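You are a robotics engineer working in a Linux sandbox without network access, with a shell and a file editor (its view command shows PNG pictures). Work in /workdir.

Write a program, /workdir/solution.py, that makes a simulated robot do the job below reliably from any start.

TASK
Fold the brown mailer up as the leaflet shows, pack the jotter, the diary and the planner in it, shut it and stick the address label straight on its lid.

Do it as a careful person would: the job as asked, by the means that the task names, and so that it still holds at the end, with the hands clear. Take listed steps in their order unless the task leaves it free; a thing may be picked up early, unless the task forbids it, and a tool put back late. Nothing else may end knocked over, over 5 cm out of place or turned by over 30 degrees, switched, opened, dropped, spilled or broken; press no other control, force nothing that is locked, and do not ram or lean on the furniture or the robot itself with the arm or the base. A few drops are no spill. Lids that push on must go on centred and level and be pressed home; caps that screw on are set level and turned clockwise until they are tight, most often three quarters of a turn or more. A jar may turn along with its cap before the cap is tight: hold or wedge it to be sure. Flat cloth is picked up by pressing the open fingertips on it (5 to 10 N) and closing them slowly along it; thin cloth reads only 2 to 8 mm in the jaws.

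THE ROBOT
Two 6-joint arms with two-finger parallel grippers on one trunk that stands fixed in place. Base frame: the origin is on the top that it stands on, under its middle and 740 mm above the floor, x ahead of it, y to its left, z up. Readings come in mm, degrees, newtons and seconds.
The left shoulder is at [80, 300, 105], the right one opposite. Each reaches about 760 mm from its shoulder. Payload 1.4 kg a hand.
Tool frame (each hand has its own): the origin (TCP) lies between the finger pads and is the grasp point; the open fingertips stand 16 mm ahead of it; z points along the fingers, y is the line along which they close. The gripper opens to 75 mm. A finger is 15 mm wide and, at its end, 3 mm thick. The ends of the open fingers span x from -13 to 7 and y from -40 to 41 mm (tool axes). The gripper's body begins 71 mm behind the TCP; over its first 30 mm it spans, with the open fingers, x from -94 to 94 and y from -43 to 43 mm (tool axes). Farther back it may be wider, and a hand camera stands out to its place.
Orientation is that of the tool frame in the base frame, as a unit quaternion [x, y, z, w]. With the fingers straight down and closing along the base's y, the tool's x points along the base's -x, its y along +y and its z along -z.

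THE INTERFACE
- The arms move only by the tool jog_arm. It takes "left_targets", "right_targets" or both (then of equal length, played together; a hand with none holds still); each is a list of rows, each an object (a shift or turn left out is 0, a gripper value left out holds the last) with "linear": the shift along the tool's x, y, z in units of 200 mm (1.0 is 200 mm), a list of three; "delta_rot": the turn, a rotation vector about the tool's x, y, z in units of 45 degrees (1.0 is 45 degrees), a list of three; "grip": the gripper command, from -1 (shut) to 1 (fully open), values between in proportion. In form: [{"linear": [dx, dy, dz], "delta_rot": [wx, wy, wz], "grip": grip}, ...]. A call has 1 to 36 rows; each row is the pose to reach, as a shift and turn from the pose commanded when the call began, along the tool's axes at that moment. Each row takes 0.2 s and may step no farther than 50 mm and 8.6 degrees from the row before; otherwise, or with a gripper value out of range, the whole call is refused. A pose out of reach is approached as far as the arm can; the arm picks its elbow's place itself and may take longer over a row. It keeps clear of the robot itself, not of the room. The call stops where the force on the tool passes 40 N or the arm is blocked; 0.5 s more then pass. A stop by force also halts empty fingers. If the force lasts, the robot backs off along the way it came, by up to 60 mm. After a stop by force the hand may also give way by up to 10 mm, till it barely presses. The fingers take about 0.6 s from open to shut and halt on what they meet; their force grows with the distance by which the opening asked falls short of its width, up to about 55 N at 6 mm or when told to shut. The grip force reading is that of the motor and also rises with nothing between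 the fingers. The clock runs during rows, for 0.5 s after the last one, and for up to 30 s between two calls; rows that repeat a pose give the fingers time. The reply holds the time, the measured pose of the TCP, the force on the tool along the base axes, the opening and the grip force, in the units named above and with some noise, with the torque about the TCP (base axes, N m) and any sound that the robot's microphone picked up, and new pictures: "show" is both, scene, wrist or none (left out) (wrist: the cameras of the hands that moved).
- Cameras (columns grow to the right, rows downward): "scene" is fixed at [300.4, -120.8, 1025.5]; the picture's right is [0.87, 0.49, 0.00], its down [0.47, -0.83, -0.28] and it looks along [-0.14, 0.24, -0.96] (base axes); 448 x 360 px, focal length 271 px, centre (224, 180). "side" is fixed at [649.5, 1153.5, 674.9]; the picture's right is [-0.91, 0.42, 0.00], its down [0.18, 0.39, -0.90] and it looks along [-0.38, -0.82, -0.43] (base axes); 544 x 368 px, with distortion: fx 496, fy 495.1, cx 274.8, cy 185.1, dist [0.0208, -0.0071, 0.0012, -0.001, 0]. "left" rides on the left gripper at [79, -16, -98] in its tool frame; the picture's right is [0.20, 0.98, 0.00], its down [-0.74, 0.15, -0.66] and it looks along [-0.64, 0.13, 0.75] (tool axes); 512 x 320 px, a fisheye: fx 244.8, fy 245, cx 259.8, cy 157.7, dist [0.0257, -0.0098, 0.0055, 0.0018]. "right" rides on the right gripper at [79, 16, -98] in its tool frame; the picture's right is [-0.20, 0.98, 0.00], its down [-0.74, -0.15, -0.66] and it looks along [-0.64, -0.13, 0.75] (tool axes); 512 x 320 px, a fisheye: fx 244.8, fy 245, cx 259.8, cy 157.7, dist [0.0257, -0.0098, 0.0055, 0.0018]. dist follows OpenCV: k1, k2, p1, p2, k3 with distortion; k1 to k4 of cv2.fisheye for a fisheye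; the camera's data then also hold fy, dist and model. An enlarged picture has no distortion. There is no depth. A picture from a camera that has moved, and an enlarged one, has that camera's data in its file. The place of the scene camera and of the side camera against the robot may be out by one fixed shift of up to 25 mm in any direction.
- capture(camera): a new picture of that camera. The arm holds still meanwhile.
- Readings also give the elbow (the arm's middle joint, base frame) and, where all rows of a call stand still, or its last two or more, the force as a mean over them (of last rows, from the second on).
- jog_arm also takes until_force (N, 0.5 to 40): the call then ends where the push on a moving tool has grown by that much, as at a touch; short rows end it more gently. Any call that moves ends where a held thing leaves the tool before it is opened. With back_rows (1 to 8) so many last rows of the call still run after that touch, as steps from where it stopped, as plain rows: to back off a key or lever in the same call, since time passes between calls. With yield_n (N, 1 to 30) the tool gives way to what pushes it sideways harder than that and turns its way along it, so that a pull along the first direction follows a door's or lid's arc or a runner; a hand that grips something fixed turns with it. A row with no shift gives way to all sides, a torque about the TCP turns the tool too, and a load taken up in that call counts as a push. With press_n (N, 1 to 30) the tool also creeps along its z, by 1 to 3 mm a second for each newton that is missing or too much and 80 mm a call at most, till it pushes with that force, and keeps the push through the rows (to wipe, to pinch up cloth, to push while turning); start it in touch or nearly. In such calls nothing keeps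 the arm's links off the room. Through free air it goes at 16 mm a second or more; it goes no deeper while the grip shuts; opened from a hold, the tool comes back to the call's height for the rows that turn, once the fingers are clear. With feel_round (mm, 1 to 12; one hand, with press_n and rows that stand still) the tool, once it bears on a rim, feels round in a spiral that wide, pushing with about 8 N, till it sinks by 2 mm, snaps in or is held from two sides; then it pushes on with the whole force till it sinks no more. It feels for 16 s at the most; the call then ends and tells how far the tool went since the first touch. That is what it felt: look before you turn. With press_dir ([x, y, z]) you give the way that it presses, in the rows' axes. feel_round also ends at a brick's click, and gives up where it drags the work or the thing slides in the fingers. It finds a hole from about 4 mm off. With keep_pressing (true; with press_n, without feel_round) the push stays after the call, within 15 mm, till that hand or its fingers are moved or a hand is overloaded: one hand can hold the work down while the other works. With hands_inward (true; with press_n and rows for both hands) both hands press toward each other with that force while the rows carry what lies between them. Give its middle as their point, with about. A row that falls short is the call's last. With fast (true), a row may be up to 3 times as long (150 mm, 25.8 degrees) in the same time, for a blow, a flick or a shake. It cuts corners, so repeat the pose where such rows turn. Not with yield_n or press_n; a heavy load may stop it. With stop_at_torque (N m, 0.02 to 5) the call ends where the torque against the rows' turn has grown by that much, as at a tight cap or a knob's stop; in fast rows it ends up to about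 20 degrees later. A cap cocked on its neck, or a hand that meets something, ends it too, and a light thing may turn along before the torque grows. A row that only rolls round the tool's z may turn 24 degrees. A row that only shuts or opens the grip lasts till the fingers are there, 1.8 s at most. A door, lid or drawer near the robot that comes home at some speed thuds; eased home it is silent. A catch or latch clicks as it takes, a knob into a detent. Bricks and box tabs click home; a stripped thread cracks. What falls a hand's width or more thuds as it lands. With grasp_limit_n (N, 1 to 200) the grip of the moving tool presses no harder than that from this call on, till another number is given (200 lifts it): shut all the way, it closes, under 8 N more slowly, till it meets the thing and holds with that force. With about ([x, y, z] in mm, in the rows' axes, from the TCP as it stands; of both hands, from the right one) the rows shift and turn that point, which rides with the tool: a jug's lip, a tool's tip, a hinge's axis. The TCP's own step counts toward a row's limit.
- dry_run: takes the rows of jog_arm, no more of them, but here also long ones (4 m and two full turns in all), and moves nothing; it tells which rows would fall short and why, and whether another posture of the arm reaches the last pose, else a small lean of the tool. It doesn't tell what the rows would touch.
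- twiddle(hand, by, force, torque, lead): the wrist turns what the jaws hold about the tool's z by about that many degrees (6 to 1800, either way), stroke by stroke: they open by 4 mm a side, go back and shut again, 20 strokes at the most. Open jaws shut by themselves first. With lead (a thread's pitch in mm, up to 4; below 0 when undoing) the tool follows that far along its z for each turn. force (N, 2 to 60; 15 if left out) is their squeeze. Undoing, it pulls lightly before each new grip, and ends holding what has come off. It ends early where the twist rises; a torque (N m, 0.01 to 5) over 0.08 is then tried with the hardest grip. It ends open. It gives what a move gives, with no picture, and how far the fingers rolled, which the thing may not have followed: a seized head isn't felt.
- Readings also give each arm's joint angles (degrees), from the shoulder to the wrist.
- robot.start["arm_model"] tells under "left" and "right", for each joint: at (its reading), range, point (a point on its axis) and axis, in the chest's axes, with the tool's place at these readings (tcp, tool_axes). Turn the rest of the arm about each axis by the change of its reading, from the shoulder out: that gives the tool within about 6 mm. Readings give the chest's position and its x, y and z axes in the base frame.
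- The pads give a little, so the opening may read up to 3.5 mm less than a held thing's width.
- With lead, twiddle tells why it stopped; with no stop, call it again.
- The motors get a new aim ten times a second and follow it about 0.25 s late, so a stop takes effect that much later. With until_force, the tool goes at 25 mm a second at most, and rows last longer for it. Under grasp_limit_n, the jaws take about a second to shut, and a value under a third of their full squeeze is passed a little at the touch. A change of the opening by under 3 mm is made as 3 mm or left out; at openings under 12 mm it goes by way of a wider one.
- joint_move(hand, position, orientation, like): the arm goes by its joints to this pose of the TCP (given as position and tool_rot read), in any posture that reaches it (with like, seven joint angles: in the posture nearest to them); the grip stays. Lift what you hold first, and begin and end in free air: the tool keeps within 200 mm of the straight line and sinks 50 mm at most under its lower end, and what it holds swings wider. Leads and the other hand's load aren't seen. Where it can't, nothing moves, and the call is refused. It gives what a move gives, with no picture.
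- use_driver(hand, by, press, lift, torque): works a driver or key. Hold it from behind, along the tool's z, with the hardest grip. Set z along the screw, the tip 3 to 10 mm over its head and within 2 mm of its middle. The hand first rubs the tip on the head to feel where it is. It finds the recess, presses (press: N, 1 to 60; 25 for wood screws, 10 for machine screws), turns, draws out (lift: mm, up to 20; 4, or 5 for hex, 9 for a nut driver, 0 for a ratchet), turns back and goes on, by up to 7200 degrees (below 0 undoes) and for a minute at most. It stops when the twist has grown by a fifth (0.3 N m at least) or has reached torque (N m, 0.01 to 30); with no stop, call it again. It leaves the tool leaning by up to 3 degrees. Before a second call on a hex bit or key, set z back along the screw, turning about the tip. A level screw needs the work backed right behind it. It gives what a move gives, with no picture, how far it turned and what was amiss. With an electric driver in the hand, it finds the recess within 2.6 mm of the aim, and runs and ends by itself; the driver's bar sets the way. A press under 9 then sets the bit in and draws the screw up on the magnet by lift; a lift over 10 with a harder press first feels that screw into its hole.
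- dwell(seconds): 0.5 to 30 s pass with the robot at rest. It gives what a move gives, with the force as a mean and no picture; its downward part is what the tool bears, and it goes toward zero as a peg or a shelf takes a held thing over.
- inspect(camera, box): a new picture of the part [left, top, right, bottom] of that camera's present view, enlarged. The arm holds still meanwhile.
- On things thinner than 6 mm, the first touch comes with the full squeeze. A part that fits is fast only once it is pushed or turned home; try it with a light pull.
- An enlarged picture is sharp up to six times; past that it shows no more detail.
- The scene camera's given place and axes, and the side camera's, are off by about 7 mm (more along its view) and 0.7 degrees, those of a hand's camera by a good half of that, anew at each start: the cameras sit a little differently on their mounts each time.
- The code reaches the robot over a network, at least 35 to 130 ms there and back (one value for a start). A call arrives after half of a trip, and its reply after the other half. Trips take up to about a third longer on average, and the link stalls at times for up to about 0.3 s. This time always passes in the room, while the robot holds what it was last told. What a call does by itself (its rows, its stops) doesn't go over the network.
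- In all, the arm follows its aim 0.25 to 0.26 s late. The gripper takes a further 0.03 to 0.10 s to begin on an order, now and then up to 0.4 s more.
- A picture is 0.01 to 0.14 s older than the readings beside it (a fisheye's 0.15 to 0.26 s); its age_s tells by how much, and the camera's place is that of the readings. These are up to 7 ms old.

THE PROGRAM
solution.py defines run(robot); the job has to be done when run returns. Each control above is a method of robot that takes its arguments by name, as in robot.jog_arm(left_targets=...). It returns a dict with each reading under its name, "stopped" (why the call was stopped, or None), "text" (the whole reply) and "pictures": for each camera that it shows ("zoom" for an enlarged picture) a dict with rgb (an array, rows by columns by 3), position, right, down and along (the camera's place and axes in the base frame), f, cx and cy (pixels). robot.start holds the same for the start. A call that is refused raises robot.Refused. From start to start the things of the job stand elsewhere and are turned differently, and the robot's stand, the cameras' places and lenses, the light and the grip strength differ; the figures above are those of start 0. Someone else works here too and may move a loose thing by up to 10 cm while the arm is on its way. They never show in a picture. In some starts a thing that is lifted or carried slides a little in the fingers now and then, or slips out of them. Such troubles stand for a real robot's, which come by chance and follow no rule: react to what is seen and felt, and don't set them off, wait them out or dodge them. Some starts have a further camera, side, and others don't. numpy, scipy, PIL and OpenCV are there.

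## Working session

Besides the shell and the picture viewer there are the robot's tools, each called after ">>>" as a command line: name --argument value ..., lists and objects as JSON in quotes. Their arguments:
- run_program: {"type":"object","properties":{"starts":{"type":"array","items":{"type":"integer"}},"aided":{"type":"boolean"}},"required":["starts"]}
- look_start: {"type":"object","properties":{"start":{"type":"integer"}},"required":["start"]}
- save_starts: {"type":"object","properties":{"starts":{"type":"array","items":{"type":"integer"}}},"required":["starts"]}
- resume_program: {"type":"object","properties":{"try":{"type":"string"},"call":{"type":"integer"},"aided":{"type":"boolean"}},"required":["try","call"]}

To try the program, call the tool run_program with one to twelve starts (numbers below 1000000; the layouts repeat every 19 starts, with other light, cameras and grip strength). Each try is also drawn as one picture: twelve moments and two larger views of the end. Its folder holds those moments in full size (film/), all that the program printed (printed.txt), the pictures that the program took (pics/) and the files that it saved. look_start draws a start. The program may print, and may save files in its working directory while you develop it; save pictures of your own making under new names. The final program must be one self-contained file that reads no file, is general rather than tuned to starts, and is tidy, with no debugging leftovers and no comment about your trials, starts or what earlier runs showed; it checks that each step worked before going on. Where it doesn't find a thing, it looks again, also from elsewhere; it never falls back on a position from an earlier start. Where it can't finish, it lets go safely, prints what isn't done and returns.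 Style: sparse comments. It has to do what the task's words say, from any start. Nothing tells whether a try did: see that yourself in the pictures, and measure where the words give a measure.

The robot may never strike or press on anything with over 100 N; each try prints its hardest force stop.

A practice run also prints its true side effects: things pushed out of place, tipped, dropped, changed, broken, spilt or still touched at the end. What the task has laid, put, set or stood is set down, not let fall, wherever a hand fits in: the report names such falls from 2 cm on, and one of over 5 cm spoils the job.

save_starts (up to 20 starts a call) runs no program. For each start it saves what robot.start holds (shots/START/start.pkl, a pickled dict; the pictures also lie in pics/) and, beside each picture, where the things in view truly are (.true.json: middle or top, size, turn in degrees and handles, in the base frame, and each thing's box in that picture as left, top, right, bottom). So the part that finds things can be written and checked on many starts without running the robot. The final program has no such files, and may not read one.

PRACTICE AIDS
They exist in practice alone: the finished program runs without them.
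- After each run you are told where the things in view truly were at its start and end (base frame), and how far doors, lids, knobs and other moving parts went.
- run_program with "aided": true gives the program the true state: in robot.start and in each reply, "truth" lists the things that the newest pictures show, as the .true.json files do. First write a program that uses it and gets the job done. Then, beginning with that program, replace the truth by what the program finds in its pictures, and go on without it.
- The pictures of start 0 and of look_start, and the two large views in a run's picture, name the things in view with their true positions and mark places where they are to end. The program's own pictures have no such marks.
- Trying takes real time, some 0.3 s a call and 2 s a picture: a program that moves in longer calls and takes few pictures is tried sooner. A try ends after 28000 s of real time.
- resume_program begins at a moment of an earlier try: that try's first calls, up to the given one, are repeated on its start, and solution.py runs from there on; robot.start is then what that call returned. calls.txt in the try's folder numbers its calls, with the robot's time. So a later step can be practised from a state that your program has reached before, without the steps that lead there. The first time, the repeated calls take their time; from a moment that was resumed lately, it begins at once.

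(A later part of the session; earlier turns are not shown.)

```bash
cd /workdir && ls && wc -l src/*.py && cat mk.py
```

```text
__pycache__
d1.py
d2.py
d2lib.py
d3.py
d4.py
d5.py
design.py
devlib.py
dz.py
exp
last.sh
lg.sh
mk.py
mk0.sh
mk1.sh
mont.py
old
pics
runs
shots
solution.py
src
srch.py
start0
t_adj.py
t_cal.py
t_cal2.py
t_cal3.py
t_cal4.py
t_cal5.py
t_cal6.py
t_col.py
t_fit.py
t_grip.py
t_ik.py
t_kin.py
t_rect.py
t_route.py
t_vp.py
v
  182 src/arm.py
  224 src/arm0.py
  105 src/base.py
   57 src/camera.py
   73 src/clear.py
   46 src/dev.py
   38 src/dev1.py
  141 src/dev2.py
   91 src/eyes.py
  128 src/fit.py
  516 src/job.py
   62 src/kin.py
   91 src/mailer.py
    1 src/model.py
   43 src/oldkin.py
   54 src/solids.py
 1852 total
"""mk.py [end] | mk.py run begin [end] : dev build"""
import sys,pickle,base64,glob,py_compile
a=[x for x in sys.argv[1:] if not x.endswith('.py')]; extra=''.join('\n\n'+open(x).read() for x in sys.argv[1:] if x.endswith('.py'))
head='RESUME=FIRST=None; OFFSET=BEGIN=0; END=%d\n'%(int(a[0]) if len(a)==1 else 99)
if len(a)>=2:
    d=sorted(glob.glob(f'runs/{a[0]}*'))[-1]; saved,first,_=pickle.load(open(d+'/ck.pkl','rb')); n,state=saved[int(a[1])]
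    head=f'RESUME={base64.b64encode(state)!r}\nFIRST={base64.b64encode(pickle.dumps(first))!r}\nOFFSET={n}; BEGIN={a[1]}; END={a[2] if len(a)>2 else 99}\n'
    print('try',d[5:],'call',n)
open('solution.py','w').write(head+'\n\n'.join(open(f'src/{f}.py').read() for f in 'base kin solids mailer camera fit arm eyes job dev dev2'.split())+extra)
py_compile.compile('solution.py',doraise=True)
```

```bash
cd /workdir && cat src/base.py src/kin.py src/solids.py src/mailer.py
```

```text
import math
import re
import numpy as np
import cv2
from scipy.spatial.transform import Rotation as Rot
from scipy.optimize import least_squares

EX, EY, EZ = np.eye(3)
DOWN = np.diag([-1.0, 1.0, -1.0])
JOINTS = [0, 1, 3, 4, 5, 6]


def vec(*a):
    return np.array(a, float)


def unit(v):
    v = np.asarray(v, float)
    return v / np.linalg.norm(v)


def rot(axis, deg):
    x, y, z = axis
    c, s = math.cos(math.radians(deg)), math.sin(math.radians(deg))
    k = 1 - c
    return np.array([[c + x * x * k, x * y * k - z * s, x * z * k + y * s],
                     [x * y * k + z * s, c + y * y * k, y * z * k - x * s],
                     [x * z * k - y * s, y * z * k + x * s, c + z * z * k]])


def rotvec(R):
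    return np.degrees(Rot.from_matrix(R).as_rotvec())


def from_rotvec(w):
    a = float(np.linalg.norm(w))
    return rot(np.asarray(w) / a, a) if a > 1e-9 else np.eye(3)


def pose(p=(0, 0, 0), R=None):
    T = np.eye(4)
    T[:3, 3] = p
    if R is not None:
        T[:3, :3] = R
    return T


def inv(T):
    return pose(-T[:3, :3].T @ T[:3, 3], T[:3, :3].T)


def apply(T, P):
    return np.asarray(P, float) @ T[:3, :3].T + T[:3, 3]


def hinge(point, axis, deg):
    R = rot(axis, deg)
    return pose(point - R @ point, R)


def blend(A, B, t):
    w = rotvec(A[:3, :3].T @ B[:3, :3])
    return pose(A[:3, 3] + t * (B[:3, 3] - A[:3, 3]), A[:3, :3] @ from_rotvec(t * w))


def gap(A, B):
    return np.linalg.norm(A[:3, 3] - B[:3, 3]), np.linalg.norm(rotvec(A[:3, :3].T @ B[:3, :3]))


def wrap(a, period=360.0):
    return (a + period / 2) % period - period / 2


def aim(z, x=None, y=None):
    """Tool axes with the fingers along z, and x or y as near as may be to the one given."""
    z = unit(z)
    if x is not None:
        y = unit(np.cross(z, x))
    x = unit(np.cross(y, z))
    return np.column_stack([x, np.cross(z, x), z])


def shift(T, d):
    return pose(T[:3, 3] + d, T[:3, :3])


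def flat_pose(x, y, yaw, z=0.0):
    return pose((x, y, z), rot(EZ, yaw))


def heading(v):
    return math.degrees(math.atan2(v[1], v[0]))


def yaw_of(T):
    return heading(T[:3, 1]) - 90


def toward(az, lean, roll=0):
    """Fingers leaning from straight down toward an azimuth; at roll 0 the camera trails them."""
    return rot(EZ, az) @ rot(EY, -lean) @ DOWN @ rot(EZ, roll)


def tip_at(p, R, part=(-2, 0, 16)):
    return pose(np.asarray(p, float) - R @ np.asarray(part, float), R)
def spin(axis, radians):
    i, j = (axis + 1) % 3, (axis + 2) % 3
    R = np.zeros(np.shape(radians) + (3, 3))
    R[..., axis, axis] = 1
    R[..., i, i] = R[..., j, j] = np.cos(radians)
    R[..., j, i], R[..., i, j] = np.sin(radians), -np.sin(radians)
    return R


class Kinematics:
    """One arm: a turn, three pitch joints, a side swing and a roll. Poses and angles may be stacked."""

    def __init__(self, model, chest):
        at = np.array(model['at'])[JOINTS]
        self.lo, self.hi = np.array(model['range'])[JOINTS].T
        self.square = vec(0, 0, 90, 90, 90, 0)
        T, points, axes = np.eye(4), [], []
        for j, change in zip(JOINTS, self.square - at):
            point, axis = model['point'][j] + chest, unit(model['axis'][j])
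            points.append(apply(T, point))
            axes.append(T[:3, :3] @ axis)
            T = T @ hinge(point, axis, change)
        tcp = apply(T, model['tcp'] + chest)
        self.foot = vec(*points[0][:2], 0)
        self.sign = np.sign([axes[0][2], axes[4][0], axes[5][2]])
        wrist = vec(points[5][0], points[5][1], points[4][2])
        corners = [complex(p[0] - self.foot[0], p[2]) for p in (*points[1:4], wrist)]
        self.shoulder, self.links = corners[0], np.diff(corners)
        self.wrist = DOWN @ (wrist - tcp)

    def skeleton(self, q):
        """Shoulder, elbow, pitch joint and wrist."""
        d = np.radians(np.asarray(q, float) - self.square)
        steps = self.links * np.exp(-1j * np.cumsum(d[..., 1:4], -1))
        c = self.shoulder + np.cumsum(np.concatenate([0 * steps[..., :1], steps], -1), -1)
        az = self.sign[0] * d[..., :1]
        return self.foot + np.stack([c.real * np.cos(az), c.real * np.sin(az), c.imag], -1)

    def forward(self, q):
        d = np.radians(np.asarray(q, float) - self.square)
        R = (spin(2, self.sign[0] * d[..., 0]) @ spin(1, d[..., 1:4].sum(-1)) @ spin(0, self.sign[1] * d[..., 4])
             @ spin(2, self.sign[2] * d[..., 5]) @ DOWN)
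        T = np.zeros(d.shape[:-1] + (4, 4))
        T[..., :3, :3], T[..., :3, 3], T[..., 3, 3] = R, self.skeleton(q)[..., 3, :] - R @ self.wrist, 1
        return T

    def inverse(self, T):
        """Joint angles, and what is left of the arm's stretch."""
        T = np.asarray(T)
        w = T[..., :3, 3] + T[..., :3, :3] @ self.wrist - self.foot
        az = np.arctan2(w[..., 1], w[..., 0])
        R = T[..., :3, :3] @ DOWN
        c, s = np.cos(az)[..., None], np.sin(az)[..., None]
        x, y, z = c * R[..., 0, :] + s * R[..., 1, :], c * R[..., 1, :] - s * R[..., 0, :], R[..., 2, :]
        pitch, swing, roll = np.arctan2(x[..., 2], z[..., 2]), -np.arcsin(np.clip(y[..., 2], -1, 1)), np.arctan2(y[..., 0], y[..., 1])
        span = np.hypot(w[..., 0], w[..., 1]) + 1j * w[..., 2] - self.links[2] * np.exp(-1j * pitch) - self.shoulder
        a, b, reach = *np.abs(self.links[:2]), np.abs(span)
        upper = np.angle(span) + np.arccos(np.clip((a * a + reach ** 2 - b * b) / (2 * a * reach), -1, 1))
        fore = np.angle(span - a * np.exp(1j * upper))
        first, second = np.angle(self.links[0]) - upper, np.angle(self.links[1]) - fore
        d = np.stack([self.sign[0] * az, first, second - first, pitch - second, self.sign[1] * swing, self.sign[2] * roll], -1)
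        return self.square + np.degrees(d), (a + b - 6 - reach) / 2
def hand_balls(side, opening):
    """The hand as balls (x, y, z, radius) in tool axes."""
    finger = np.array([(-2, 2, 10, 7), (-6, 3, -3, 10), (-8, 5, -20, 13), (-28, 6, -24, 12), (-10, 10, -42, 16),
                       (-38, 10, -44, 16), (-66, 11, -52, 14)], float) + (0, opening / 2, 0, 0)
    half, s = max(31, opening / 2 + 17), -1 if side == 'left' else 1
    body = [(x, y, -72, 18) for x in (-78, -44, -10) for y in np.linspace(-half, half, 4)]
    rest = [(-44, 0, -100, 33), (-44, 0, -135, 34), (-44, 0, -166, 36),
            (15, 5 * s, -116, 10), (50, 11 * s, -112, 10), (86, 17 * s, -105, 19)]
    return np.vstack([finger, finger * (1, -1, 1, 1), body, rest])


def moved(T, balls):
    centres = balls[:, :3] @ np.swapaxes(T[..., :3, :3], -1, -2) + T[..., None, :3, 3]
    return np.concatenate([centres, np.broadcast_to(balls[:, 3:], centres.shape[:-1] + (1,))], -1)


def link_balls(kin, q):
    p = kin.skeleton(q)
    t = np.linspace(0, 1, 8)[:, None]
    centres = np.concatenate([p[..., i, None, :] + u * (p[..., i + 1, None, :] - p[..., i, None, :])
                              for i, u in ((0, t[2:]), (1, t[1:]), (2, t[3::4]))], -2)
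    return np.concatenate([centres, np.full(centres.shape[:-1] + (1,), 40.0)], -1)


def ball_gap(a, b):
    d = np.linalg.norm(a[..., :, None, :3] - b[:, :3], axis=-1) - a[..., :, None, 3] - b[:, 3]
    return d.min((-1, -2))


def prism(T, outline, low, high):
    """The planes of a convex outline, raised from low to high in the frame T: twelve sides, then two faces."""
    hull = cv2.convexHull(np.array(outline, np.float32))[:, 0].astype(float)
    hull, sides = np.resize(hull, (12, 2)), np.resize(np.roll(hull, -1, 0) - hull, (12, 2))
    flat = sides[:, ::-1] * (1, -1) / np.linalg.norm(sides, axis=1)[:, None]
    normals = np.vstack([np.c_[flat, np.zeros(12)], EZ, -EZ]) @ T[:3, :3].T
    return np.c_[normals, np.r_[(flat * hull).sum(1), high, -low] + normals @ T[:3, 3]]


def block(T, x, y, low, high):
    return prism(T, [(x[0], y[0]), (x[1], y[0]), (x[1], y[1]), (x[0], y[1])], low, high)


def post(p, r, high):
    return prism(pose((*p[:2], 0)), [(r * math.cos(a), r * math.sin(a)) for a in np.arange(8) * math.pi / 4], 0, high)


def solid_gaps(solids, balls):
    """The clearance between the balls and each solid."""
    planes = np.asarray(solids, np.float32).transpose(1, 0, 2)
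    points = balls[..., :3].astype(np.float32)
    d = [points @ p[:, :3].T - p[:, 3] for p in planes]
    side, face = np.maximum.reduce(d[:12]), np.maximum(d[12], d[13])
    depth = np.hypot(np.maximum(side, 0), np.maximum(face, 0)) + np.minimum(np.maximum(side, face), 0)
    return (depth - balls[..., 3:]).min(-2)
CARD = 3.0
BROWN = vec(0.16, 0.22)


def mirrored(half):
    return half + [(x, -y) for x, y in half[::-1]]


def mailer_panels():
    """Each panel: its parent, its crease (a point, and the axis that folds it in) and its outline on the flat blank."""
    notch = [(124 - 11 * math.cos(a), 11 * math.sin(a)) for a in np.radians([15, 45, 70, 90])]
    round_end = [(-275 - 22 * math.sin(a), 60.3 + 22 * math.cos(a)) for a in np.radians([90, 68, 45, 22, 0])]
    wing = [(-126.5, 87.5), (-128, 96), (-132, 105), (-139, 114.5), (-149, 124), (-162, 134.5), (-176, 143),
            (-212, 143), (-232, 87.5)]
    ear = [(62, 95), (122, 95), (119.5, 125), (105.5, 149.5), (65.5, 149.5), (62, 146)]
    inner = [(56.2, 169.8), (53.3, 233), (42, 233), (41, 235.7), (22, 235.7), (21, 233)]
    inner += [(-x, y) for x, y in inner[::-1]]
    panels = {
        'base': (None, None, None, mirrored([(-59, 98), (59, 98)])),
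        'front': ('base', (59, 0), -EY, mirrored(notch + [(124, 95), (59, 95)])),
        'back': ('base', (-59, 0), EY, mirrored([(-124, 95), (-59, 95)])),
        'lid': ('back', (-124, 0), EY, mirrored([(-239, 87.5), (-124, 87.5)])),
        'tuck': ('lid', (-239, 0), EY, mirrored(round_end + [(-239, 82.3)])),
    }
    for s, tag in ((1, '+'), (-1, '-')):
        for name, parent, y, outline in (
                ('front ear', 'front', 95, ear),
                ('back ear', 'back', 95, [(-x, y) for x, y in ear]),
                ('wing', 'lid', 87.5, wing),
                ('outer', 'base', 98, [(-60.5, 98), (60.5, 98), (60.5, 163.3), (-60.5, 163.3)]),
                ('top', 'outer' + tag, 163.3, [(-56.5, 163.3), (56.5, 163.3), (56.5, 169.8), (-56.5, 169.8)]),
                ('inner', 'top' + tag, 169.8, inner)):
            panels[name + tag] = (parent, (0, s * y), s * EX, [(u, s * v) for u, v in outline])
    return panels


PANELS = mailer_panels()


def panel_poses(M, folds):
    """Where each panel's flat coordinates lie, for the mailer's pose M and the creases' angles."""
    out = {}
    for name, (parent, point, axis, _) in PANELS.items():
        out[name] = M if parent is None else out[parent] @ hinge(vec(*point, CARD / 2), axis, folds.get(name, 0.0))
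    return out


def inside(outline, P):
    """Which of the points lie within the outline."""
    hit = np.zeros(P.shape[:-1], bool)
    for (x0, y0), (x1, y1) in zip(outline, outline[1:] + outline[:1]):
        if y0 != y1:
            hit ^= ((y0 > P[..., 1]) != (y1 > P[..., 1])) & (P[..., 0] < x0 + (P[..., 1] - y0) * (x1 - x0) / (y1 - y0))
    return hit


def rim(name, spacing):
    """Points along a panel's outline, with outward normals."""
    outline = np.array(PANELS[name][3], float)
    after = np.roll(outline, -1, 0)
    turn = np.sign(np.sum(outline[:, 0] * after[:, 1] - outline[:, 1] * after[:, 0]))
    points, normals = [], []
    for a, b in zip(outline, after):
        length = np.linalg.norm(b - a)
        n = max(1, round(length / spacing))
        for t in (np.arange(n) + 0.5) / n:
            points.append([*(a + t * (b - a)), 0])
            normals.append(turn * vec(b[1] - a[1], a[0] - b[0], 0) / length)
    return np.array(points), np.array(normals)


def cut_edges(name):
    """The part of a panel's rim that is cut, not creased."""
    points, normals = rim(name, 5)
    cut = np.ones(len(points), bool)
    for other, (parent, _, axis, outline) in PANELS.items():
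        if name == parent or other == PANELS[name][0]:
            cut &= ~inside(outline, points + normals)
    return points, normals, cut


RIMS = {name: cut_edges(name) for name in PANELS}
CORNERS = {name: np.array([(*p, CARD / 2) for p in stepped_outline]) for name, stepped_outline in
           ((name, [a + t * (b - a) for a, b in zip(np.array(p[3], float), np.roll(p[3], -1, 0))
                    for t in np.arange(0, 1, 1 / math.ceil(np.linalg.norm(b - a) / 30))]) for name, p in PANELS.items())}


def crease_frame(M, folds, name):
    """On the crease: x leads from the parent out into the unfolded panel, y is the way it folds, z runs along."""
    parent, point, axis, _ = PANELS[name]
    return panel_poses(M, folds)[parent] @ pose((*point, CARD / 2), np.column_stack([np.cross(EZ, axis), EZ, axis]))
```

```bash
cd /workdir && cat src/arm.py src/eyes.py src/dev.py src/dev2.py
```

```text
class Trouble(Exception):
    pass


class Arm:
    """Poses are the true ones: the motors' readings, corrected by the offsets that the hand camera has shown."""

    SPEED = vec(1, 1, 1, 0.6, 0.6, 0.4)

    def __init__(self, rig, side):
        self.rig, self.side = rig, side
        self.kin = Kinematics(rig.start['arm_model'][side], np.array(rig.start['chest position']))
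        self.offsets, self.place, self.mount = np.zeros(6), np.eye(4), np.eye(4)
        self.load = np.zeros((0, 4))
        self.read(rig.start)
        self.told, self.goal = self.shown, self.T

    def read(self, reply):
        s = self.side + '_'
        if s + 'position' in reply:
            self.shown = pose(reply[s + 'position'], Rot.from_quat(reply[s + 'tool_rot']).as_matrix())
            self.q = self.kin.inverse(self.shown)[0]
            self.force, self.opening = np.array(reply[s + 'contact_force']), reply[s + 'opening']

    @property
    def T(self):
        return self.forward(self.q)

    def forward(self, q):
        return self.place @ self.kin.forward(q + self.offsets)

    def solve(self, G):
        """The motors' angles for a pose, and their margin to the limits (below 0: out of reach)."""
        q, stretch = self.kin.inverse(inv(self.place) @ np.asarray(G))
        q = q - self.offsets
        return q, np.minimum(stretch, np.minimum(q - self.kin.lo, self.kin.hi - q).min(-1))

    def balls(self, q=None, opening=None):
        q = self.q if q is None else q
        hand = np.vstack([hand_balls(self.side, self.opening if opening is None else opening), self.load])
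        return np.concatenate([moved(self.forward(q), hand), link_balls(self.kin, q + self.offsets)], -2)

    def clearance(self, q, solids, opening=None):
        balls = self.balls(q, opening)
        others = np.vstack([self.other.balls(), self.rig.columns[self.other.side]])
        own = ball_gap(balls[..., :-15, :], self.rig.columns[self.side])
        return np.minimum(np.minimum(solid_gaps(solids, balls).min(-1), own), ball_gap(balls, others) - 15)

    def follow(self, path, widths=None, hold=0, **how):
        """Plays a path of true poses. False if a stop cut it short."""
        q, margin = self.solve(path)
        if margin.min() < -8:
            raise Trouble(f'out of reach for the {self.side} arm')
        todo = list(zip(self.kin.forward(np.clip(q, self.kin.lo + 2.5, self.kin.hi - 2.5)), widths or [None] * len(q)))
        todo += todo[-1:] * hold
        self.goal = path[-1]
        while todo:
            todo = [(P, width) for (A, _), (B, width) in zip([(self.told, None)] + todo, todo) for P in stepped([A, B], 48, 8.3)]
            part, back = todo[:36], inv(self.told)
            rows = [{'linear': ((back @ P)[:3, 3] / 200).tolist(), 'delta_rot': (rotvec((back @ P)[:3, :3]) / 45).tolist(),
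                     **({} if width is None else {'grip': float(np.clip(width / 37.5 - 1, -1, 1))})} for P, width in part]
            self.reply = self.rig.call('jog_arm', **{self.side + '_targets': rows}, **how)
            why = self.reply['stopped']
            self.told, played = (self.shown, int((re.findall(r'row (\d+)', why) or [1])[0])) if why else (part[-1][0], 36)
            if why and (len(self.load) or 'held thing left' not in why):
                self.goal = self.T
                return False
            if any('out of reach' in key for key in self.reply):
                self.told = self.shown
            todo = todo[played:]
        return True

    def line(self, *goals, step=15, turn=6, width=None, hold=0, **how):
        path = stepped([self.goal, *goals], step, turn)
        return self.follow(path, [width] * len(path), hold, **how)

    def grip(self, width, **how):
        self.follow([self.goal], [width], **how)
        return self.opening

    def settle(self, within=1.5, times=3):
        for _ in range(times):
            d, a = gap(self.T, self.goal)
            if d < within and a < within:
                break
            self.told = self.shown
            self.follow([self.goal], hold=1)

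    def route(self, q0, q1, solids, opening, berth=25):
        """A way through joint space that keeps its distance, by two trees grown toward each other."""
        ends = np.array([q0, q1])
        room = self.clearance(ends, solids, opening) - 1

        def length(a, b):
            return np.linalg.norm((a - b) * self.SPEED, axis=-1)

        def free(a, b):
            q = np.linspace(a, b, 2 + int(length(a, b) / 1.5))
            need = np.minimum(berth, (room + 0.8 * np.maximum(length(q[:, None], ends) - 2, 0)).min(-1))
            bad = self.clearance(q, solids, opening) < need
            return q[:bad.argmax()] if bad.any() else q, not bad.any()

        way = [q0, q1] if free(q0, q1)[1] else None
        trees, random = ([[q0]], [[q1]]), np.random.default_rng(0)
        for i in range(250):
            if way:
                break
            target = q0 + random.random() * (q1 - q0) + random.normal(size=6) * (8 + i / 10) / self.SPEED
            target = np.clip(target, self.kin.lo + 5, self.kin.hi - 5)
            branches = []
            for tree in trees[::1 if i % 2 else -1]:
                branch = tree[length(np.array([b[-1] for b in tree]), target).argmin()]
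                part, reached = free(branch[-1], target)
                if len(part) < 3 and not reached:
                    break
                target = part[-1]
                tree.append(branch + [target])
                branches.append(tree[-1])
            if len(branches) == 2 and reached:
                way = trees[0][-1] + trees[1][-1][-2::-1]
        if not way and berth > 10:
            return self.route(q0, q1, solids, opening, 10)
        if not way:
            raise Trouble(f'no free way for the {self.side} arm')
        for _ in range(3 if len(way) > 2 else 0):
            fine = np.vstack([np.linspace(a, b, 3, endpoint=False) for a, b in zip(way, way[1:])] + [way[-1]])[::-1]
            way, i = [fine[0]], 0
            while i < len(fine) - 1:
                i = next((j for j in range(len(fine) - 1, i + 1, -1) if free(fine[i], fine[j])[1]), i + 1)
                way.append(fine[i])
        return way if np.allclose(way[0], q0) else way[::-1]

    def travel(self, G, width=None):
        q1, margin = self.solve(G)
        if margin < 0:
            raise Trouble(f'out of reach for the {self.side} arm')
        if width is not None and abs(width - self.opening) > 4:
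            self.grip(width)
        self.told = self.shown
        way = self.route(self.q, q1, self.rig.solids(), self.opening)
        path = []
        for a, b in zip(way, way[1:]):
            n = 2 + int(np.abs((b - a) * self.SPEED).max() / 2.5)
            path += list(self.forward(a + (b - a) * np.sin(np.linspace(0, math.pi / 2, n)[1:, None]) ** 2))
        if not self.follow(path):
            raise Trouble(f'the {self.side} arm was stopped on its way')
        self.settle(2.5, 2)

    def eased(self, G, margin=7):
        """The pose, leaned outward about the TCP as far as the wrist needs."""
        for _ in range(3):
            over = self.solve(G)[0][3] - self.kin.hi[3] + margin
            if over > 0:
                across = unit(np.cross(G[:3, 3] - self.kin.foot, EZ))
                G = pose(G[:3, 3], rot(across, 0.8 * over) @ G[:3, :3])
        return G

    def withdraw(self, distance=50, width=None):
        self.line(self.eased(self.goal @ pose((0, 0, -distance))), width=width)


def stepped(poses, step, turn):
    path = []
    for A, B in zip(poses, poses[1:]):
        d, a = gap(A, B)
        n = max(1, math.ceil(d / step), math.ceil(a / turn))
        path += [blend(A, B, (i + 1) / n) for i in range(n)]
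    return path


class Rig:
    def __init__(self, robot):
        self.robot, self.start = robot, robot.start
        self.left, self.right = self.arms = Arm(self, 'left'), Arm(self, 'right')
        self.left.other, self.right.other = self.right, self.left
        self.columns = {a.side: np.array([(*a.kin.foot[:2], z, 60) for z in (20, 60, 100)]) for a in self.arms}

    def call(self, name, **arguments):
        reply = getattr(self.robot, name)(**arguments)
        for arm in self.arms:
            arm.read(reply)
        return reply
BOOK = vec(54, 85, 16)
ARM_ERRORS = np.array([1, 1.5, 1.5, 2, 3, 4, 7, 7, 5, 0.5, 0.8, 3, 3, 7, 0.4, 0.4, 0.4])
SCENE_ERRORS = vec(15, 15, 18, 0.7, 0.7, 0.7)


class Eyes:
    def __init__(self, rig):
        self.rig, pictures = rig, rig.start['pictures']
        self.grey = {name: colour_cast(pic['rgb']) for name, pic in pictures.items()}
        self.wide, self.scene_fix = View(pictures['scene']), np.eye(4)
        self.cameras = {arm: inv(arm.shown) @ View(pictures[arm.side]).T for arm in rig.arms}
        self.fixed = np.vstack([[(0, 0, 10, 58)], [(0, 0, z, 38) for z in range(30, 800, 35)], *rig.columns.values()])

    def scene(self, points=None, border=25):
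        """The scene camera's picture, enlarged around the points."""
        if points is None:
            pic = self.rig.call('capture', camera='scene')['pictures']['scene']
        else:
            uv = self.wide.project(points, self.scene_fix @ self.wide.T)
            size = vec(*self.wide.card.shape[::-1])
            half = size * np.clip(((np.ptp(uv, axis=0) + border * self.wide.f / 500) / size).max(), 1 / 6, 1) / 2
            centre = np.clip((uv.min(0) + uv.max(0)) / 2, half, size - half)
            box = np.r_[centre - half, centre + half].round().astype(int).tolist()
            pic = self.rig.call('inspect', camera='scene', box=box)['pictures']['zoom']
        view = View(pic, self.grey['scene'])
        view.T = self.scene_fix @ view.given
        view.hide(np.vstack([self.fixed] + [arm.balls() + (0, 0, 0, 8) for arm in self.rig.arms]))
        return view

    def hand(self, arm):
        view = View(self.rig.call('capture', camera=arm.side)['pictures'][arm.side], self.grey[arm.side])
        view.arm, view.q, view.T = arm, arm.q, self.camera(arm, arm.q)
        own = moved(arm.T, hand_balls(arm.side, arm.opening)[:26]) + (0, 0, 0, 3)
        view.hide(np.vstack([self.fixed, own, arm.other.balls() + (0, 0, 0, 8)]))
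        return view

    def camera(self, arm, q):
        return arm.forward(q) @ self.cameras[arm] @ arm.mount

    def viewpoints(self, arm, M, count):
        """Postures, as unlike as may be, in which the hand camera looks down at the blank."""
        angles = np.random.default_rng(0).uniform((0, 0, 0, 200, -70, -70), (360, 65, 360, 400, 70, 70), (20000, 6))
        C = np.tile(np.eye(4), (len(angles), 1, 1))
        C[:, :3, :3] = Rot.from_euler('ZYZ', angles[:, :3], degrees=True).as_matrix() @ DOWN
        C[:, :3, 3] = M[:3, 3] + np.c_[angles[:, 4:], np.zeros(len(C))] - angles[:, 3:4] * C[:, :3, 2]
        T = C @ inv(self.cameras[arm])
        q, margin = arm.solve(T)
        q = q[(margin > 8) & (T[:, 2, 3] > 70) & (T[:, 2, 2] < 0) & (T[:, 0, 3] > 170) & (C[:, 2, 3] > 150)][:400]
        q = q[arm.clearance(q, self.rig.solids()) > 38]
        picked = [arm.q]
        for _ in range(min(count, len(q))):
            picked.append(q[np.linalg.norm((q[:, None] - picked) * (2, 1, 1, 1, 1, 0.5), axis=2).min(1).argmax()])
        todo, at = picked[1:], arm.q
        while todo:
            at = todo.pop(int(np.argmin([np.linalg.norm((p - at) * arm.SPEED) for p in todo])))
            yield arm.forward(at)

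    def adjust(self, M, scene, sights, u):
        """Fits the errors of both arms and of the cameras so that all pictures of the flat blank agree."""
        def take(u):
            for arm, p in zip(self.rig.arms, u[:34].reshape(2, -1) * ARM_ERRORS):
                arm.offsets, arm.mount = p[:6], pose(p[11:14], from_rotvec(p[14:]))
                arm.place = pose(arm.kin.foot + p[6:9], from_rotvec((*p[9:11], 0))) @ pose(-arm.kin.foot)
            self.scene_fix = nudged(scene.view.given, u[34:40] * SCENE_ERRORS) @ inv(scene.view.given)
            return M @ flat_pose(*u[40:] * self.freedom)

        def errors(u):
            poses = dict.fromkeys(PANELS, take(u))
            parts = [e.errors(self.camera(e.view.arm, e.view.q), poses) for e in sights]
            return np.concatenate([tamed(e, 2) / 5 for e in parts]
                                  + [tamed(scene.errors(self.scene_fix @ scene.view.given, poses), 1) / 1.5, u])

        u = descend(errors, u, 12, 0.002)
        return u, take(u)

    freedom = vec(50, 50, 10)

    def table_edge(self, views):
        """Where, ahead of the robot, all pictures show a straight border in the table's plane."""
        xs, ys = np.arange(280.0, 480.0), np.arange(-250.0, 500.0, 5)
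        best = []
        for slant in np.linspace(-0.024, 0.024, 9):
            grid = np.stack(np.broadcast_arrays(xs[:, None] + slant * (ys - 100), ys, 0.0), -1)
            score = np.zeros(len(xs) - 4)
            for view in views:
                uv = view.project(grid)
                light, seen = view.sample(view.light, uv), view.sample(view.clear * (view.card < 0.3), uv) > 0.9
                step = np.clip(light[4:] - light[:-4], -0.15, 0.15) * (seen[4:] & seen[:-4])
                score += np.abs(step.reshape(len(score), -1, 10).sum(2)).sum(1)
            best.append(((score - np.median(score)).max(), xs[score.argmax() + 2]))
        return max(best)[1]
import pickle, io, os, time


class Recorder:
    def __init__(self, robot):
        self.r = robot
        self.start = robot.start
        self.Refused = robot.Refused
        self.log = [('start', {}, self.slim(robot.start))]
        self.last = robot.start
        self.n = 0
        self.out = open('log.txt', 'w')

    def slim(self, r):
        r = dict(r)
        if r.get('pictures'):
            r['pictures'] = {c: {k: v for k, v in p.items() if k != 'rgb'} for c, p in r['pictures'].items()}
        return r

    def __getattr__(self, name):
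        def call(**kw):
            self.n += 1
            r = getattr(self.r, name)(**kw)
            self.log.append((name, kw, self.slim(r)))
            self.last = r
            return r
        return call

    def say(self, *a):
        print(f'[{self.n + OFFSET}]', *[np.round(x, 1).tolist() if isinstance(x, np.ndarray) else round(x, 1) if isinstance(x, float) else x for x in a], file=self.out, flush=True)

    def close(self):
        pickle.dump(self.log, open('log.pkl', 'wb'))
        self.out.close()


def short_truth(r):
    out = []
    for t in r.get('truth', []):
        n = t['name']
        if n == 'brown mailer':
            out.insert(0, f"M{[int(v) for v in t['centre']]} yaw{t['yaw']:.0f} tilt{t['tilt']}")
        elif n.startswith('brown mailer') and 'now' in t:
            if abs(t['now']) > 0.6:
                out.append(''.join(w[0] for w in n.split()[2:]).upper() + f"={t['now']:.0f}")
    return ' '.join(out)
import base64, traceback
TRUE_NAMES = {'front wall': 'front', 'back wall': 'back', 'lid': 'lid', 'tuck': 'tuck', 'lid tuck': 'tuck', 'tuck flap': 'tuck'}
for _w, _s in (('right', '+'), ('left', '-')):
    for _a, _b in (('front ear', 'front ear'), ('back ear', 'back ear'), ('outer wall', 'outer'), ('wall top', 'top'), ('inner wall', 'inner'), ('lid wing', 'wing')):
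        TRUE_NAMES[f'{_w} {_a}'] = _b + _s


def true_state(truth, M0, folds0):
    folds, lines, centre, yaw = dict(folds0), [], None, None
    for t in truth:
        n = t['name']
        if n == 'brown mailer':
            centre, yaw = np.array(t['centre']), t['yaw'] - 90
        elif n.startswith('brown mailer') and 'now' in t:
            k = TRUE_NAMES.get(n[13:]) or ('tuck' if 'tuck' in n else 'lid')
            folds[k] = t['now']
            lines.append((k, np.array(t['pivot']), np.array(t['axis'])))

    seen = [l[0] for l in lines]
    hidden = sorted({PANELS[k][0] for k in seen} | {PANELS[PANELS[k][0]][0] for k in seen if PANELS[k][0] != 'base'} - {'base'})
    hidden = [k for k in hidden if k not in seen and k != 'base']
    start = np.array([folds.get(k, 0.0) for k in hidden])

    def make(p):
        folds.update(zip(hidden, start + p[6:]))
        return pose(p[:3], from_rotvec(p[3:6]) @ M0[:3, :3])

    def errors(p):
        M = make(p)
        P = panel_poses(M, folds)
        out = [0.01 * (p[:3] - M0[:3, 3]), 0.01 * p[3:6], 0.03 * p[6:]]
        if centre is not None:
            out.append(apply(M, (0, 0, 1.5)) - centre)
        for k, pivot, axis in lines:
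            parent, point, a, _ = PANELS[k]
            a = P[parent][:3, :3] @ a
            out += [np.cross(apply(P[parent], (*point, 1.5)) - pivot, a), 80 * (a - axis)]
        return np.concatenate(out)
    fit = least_squares(errors, np.r_[M0[:3, 3], np.full(3 + len(hidden), 0.01)], loss='soft_l1')
    return make(fit.x), folds, seen + hidden



def brief(folds, names=None):
    return ' '.join(f"{''.join(w[0] for w in k.split())}{k[-1] if k[-1] in '+-' else ''}={v:.0f}".replace('t=', 'tk=') for k, v in folds.items() if abs(v) > 2 and (names is None or k in names))


def where(M):
    tilt = rotvec(level(M)[:3, :3].T @ M[:3, :3])
    return f'({M[0, 3]:.0f},{M[1, 3]:.0f},{M[2, 3]:.0f}) {wrap(yaw_of(M)):.0f} t{tilt[0]:.0f},{tilt[1]:.0f}'


class DevJob(Job):
    def __init__(self, robot):
        self.say, self.shots, self.gauge = robot.say, [], np.eye(4)
        super().__init__(robot)

    def note(self, *a):
        self.say('#', *a)

    def call(self, name, **kw):
        r = super().call(name, **kw)
        if r.get('truth'):
            self.truth = r['truth']
        if name in ('jog_arm', 'joint_move'):
            extra = {k[:20]: str(v)[:90] for k, v in r.items() if not k.startswith(('left_', 'right_', 'stops so', 'stopped in', 'chest', 'text', 'truth', 'pictures', 'clock', 'left joints', 'right joints')) and v}
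            for h in self.arms:
                if h.side + '_targets' in kw or kw.get('hand') == h.side:
                    self.say('!' if extra else h.side[0], r['clock'], np.round(h.T[:3, 3]).astype(int), 'e', np.round(h.T[:3, 3] - h.goal[:3, 3]).astype(int), round(gap(h.T, h.goal)[1]), 'F', np.round(h.force).astype(int), 'o', h.opening, extra or '')
        return r

    def thing(self, name):
        return next((t for t in self.truth if t['name'] == name), None)

    def survey(self):
        super().survey()
        self.eyes.scene()
        t = self.thing('brown mailer')
        self.gauge = self.M @ inv(flat_pose(*t['centre'][:2], t['yaw'] - 90))
        self.note('gauge', where(self.gauge))

    def find_books(self):
        self.eyes.scene()
        for n in ('jotter', 'diary', 'planner'):
            t = self.thing(n)
            if t is None:
                continue
            self.books[n] = self.gauge @ flat_pose(*t['centre'][:2], t['yaw'], t['centre'][2] - 8)

    def look(self, *free, tilted=False):
        P = np.vstack([apply(T, CORNERS[n]) for n, T in panel_poses(self.M, self.folds).items()])
        view = self.eyes.scene(P)
        before = self.M, dict(self.folds)
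        M, folds, names = true_state(self.truth, inv(self.gauge) @ self.M, self.folds)
        self.M, self.folds = self.gauge @ M, folds
        self.note('look', self.robot.n + OFFSET + 1, 'was', where(before[0]), 'is', where(self.M), brief(folds, names))
        self.shots.append(dict(n=self.robot.n + OFFSET + 1, stage=self.stage, T=view.T, clear=np.packbits(view.clear > .5), grey=self.eyes.grey['scene'], before=before, M=self.M, folds=dict(folds), names=names, free=free, tilted=tilted))

    KEEP = ('offsets', 'place', 'mount', 'told', 'goal', 'load', 'shown', 'q', 'opening', 'force')

    def state(self):
        own = {k: v for k, v in self.__dict__.items() if k not in ('robot', 'start', 'left', 'right', 'arms', 'eyes', 'say', 'shots', 'reply', 'truth')}
        return pickle.dumps((own, [{k: getattr(a, k) for k in self.KEEP} for a in self.arms], self.eyes.scene_fix))

    def restore(self, data):
        own, arms, self.eyes.scene_fix = pickle.loads(data)
        self.__dict__.update(own)
        for a, d in zip(self.arms, arms):
            a.__dict__.update(d)


def run(robot):
    rec = Recorder(robot)
    saved, job = {}, None
    if RESUME:
        rec.start = pickle.loads(base64.b64decode(FIRST))
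        for p in rec.start['pictures'].values():
            p['rgb'] = cv2.imdecode(p['rgb'], 1)
    try:
        job = DevJob(rec)
        if RESUME:
            job.restore(base64.b64decode(RESUME))
        for i, (step, *args) in enumerate(job.steps()):
            if i < BEGIN:
                continue
            saved[i] = (rec.n + OFFSET, job.state())
            if i >= END:
                break
            job.stage = step.__name__ + str(args or '')
            rec.say('#### stage', i, job.stage)
            step(*args)
        else:
            saved[i + 1] = (rec.n + OFFSET, job.state())
    except Exception:
        rec.say('#', traceback.format_exc()[-500:])
        print('EXC')
    finally:
        first = {k: v for k, v in rec.start.items() if k != 'truth'}
        first['pictures'] = {c: {**p, 'rgb': cv2.imencode('.jpg', np.asarray(p['rgb']))[1]} for c, p in first['pictures'].items()}
        pickle.dump((saved, first, job.shots if job else []), open('ck.pkl', 'wb'))
        rec.close()
```

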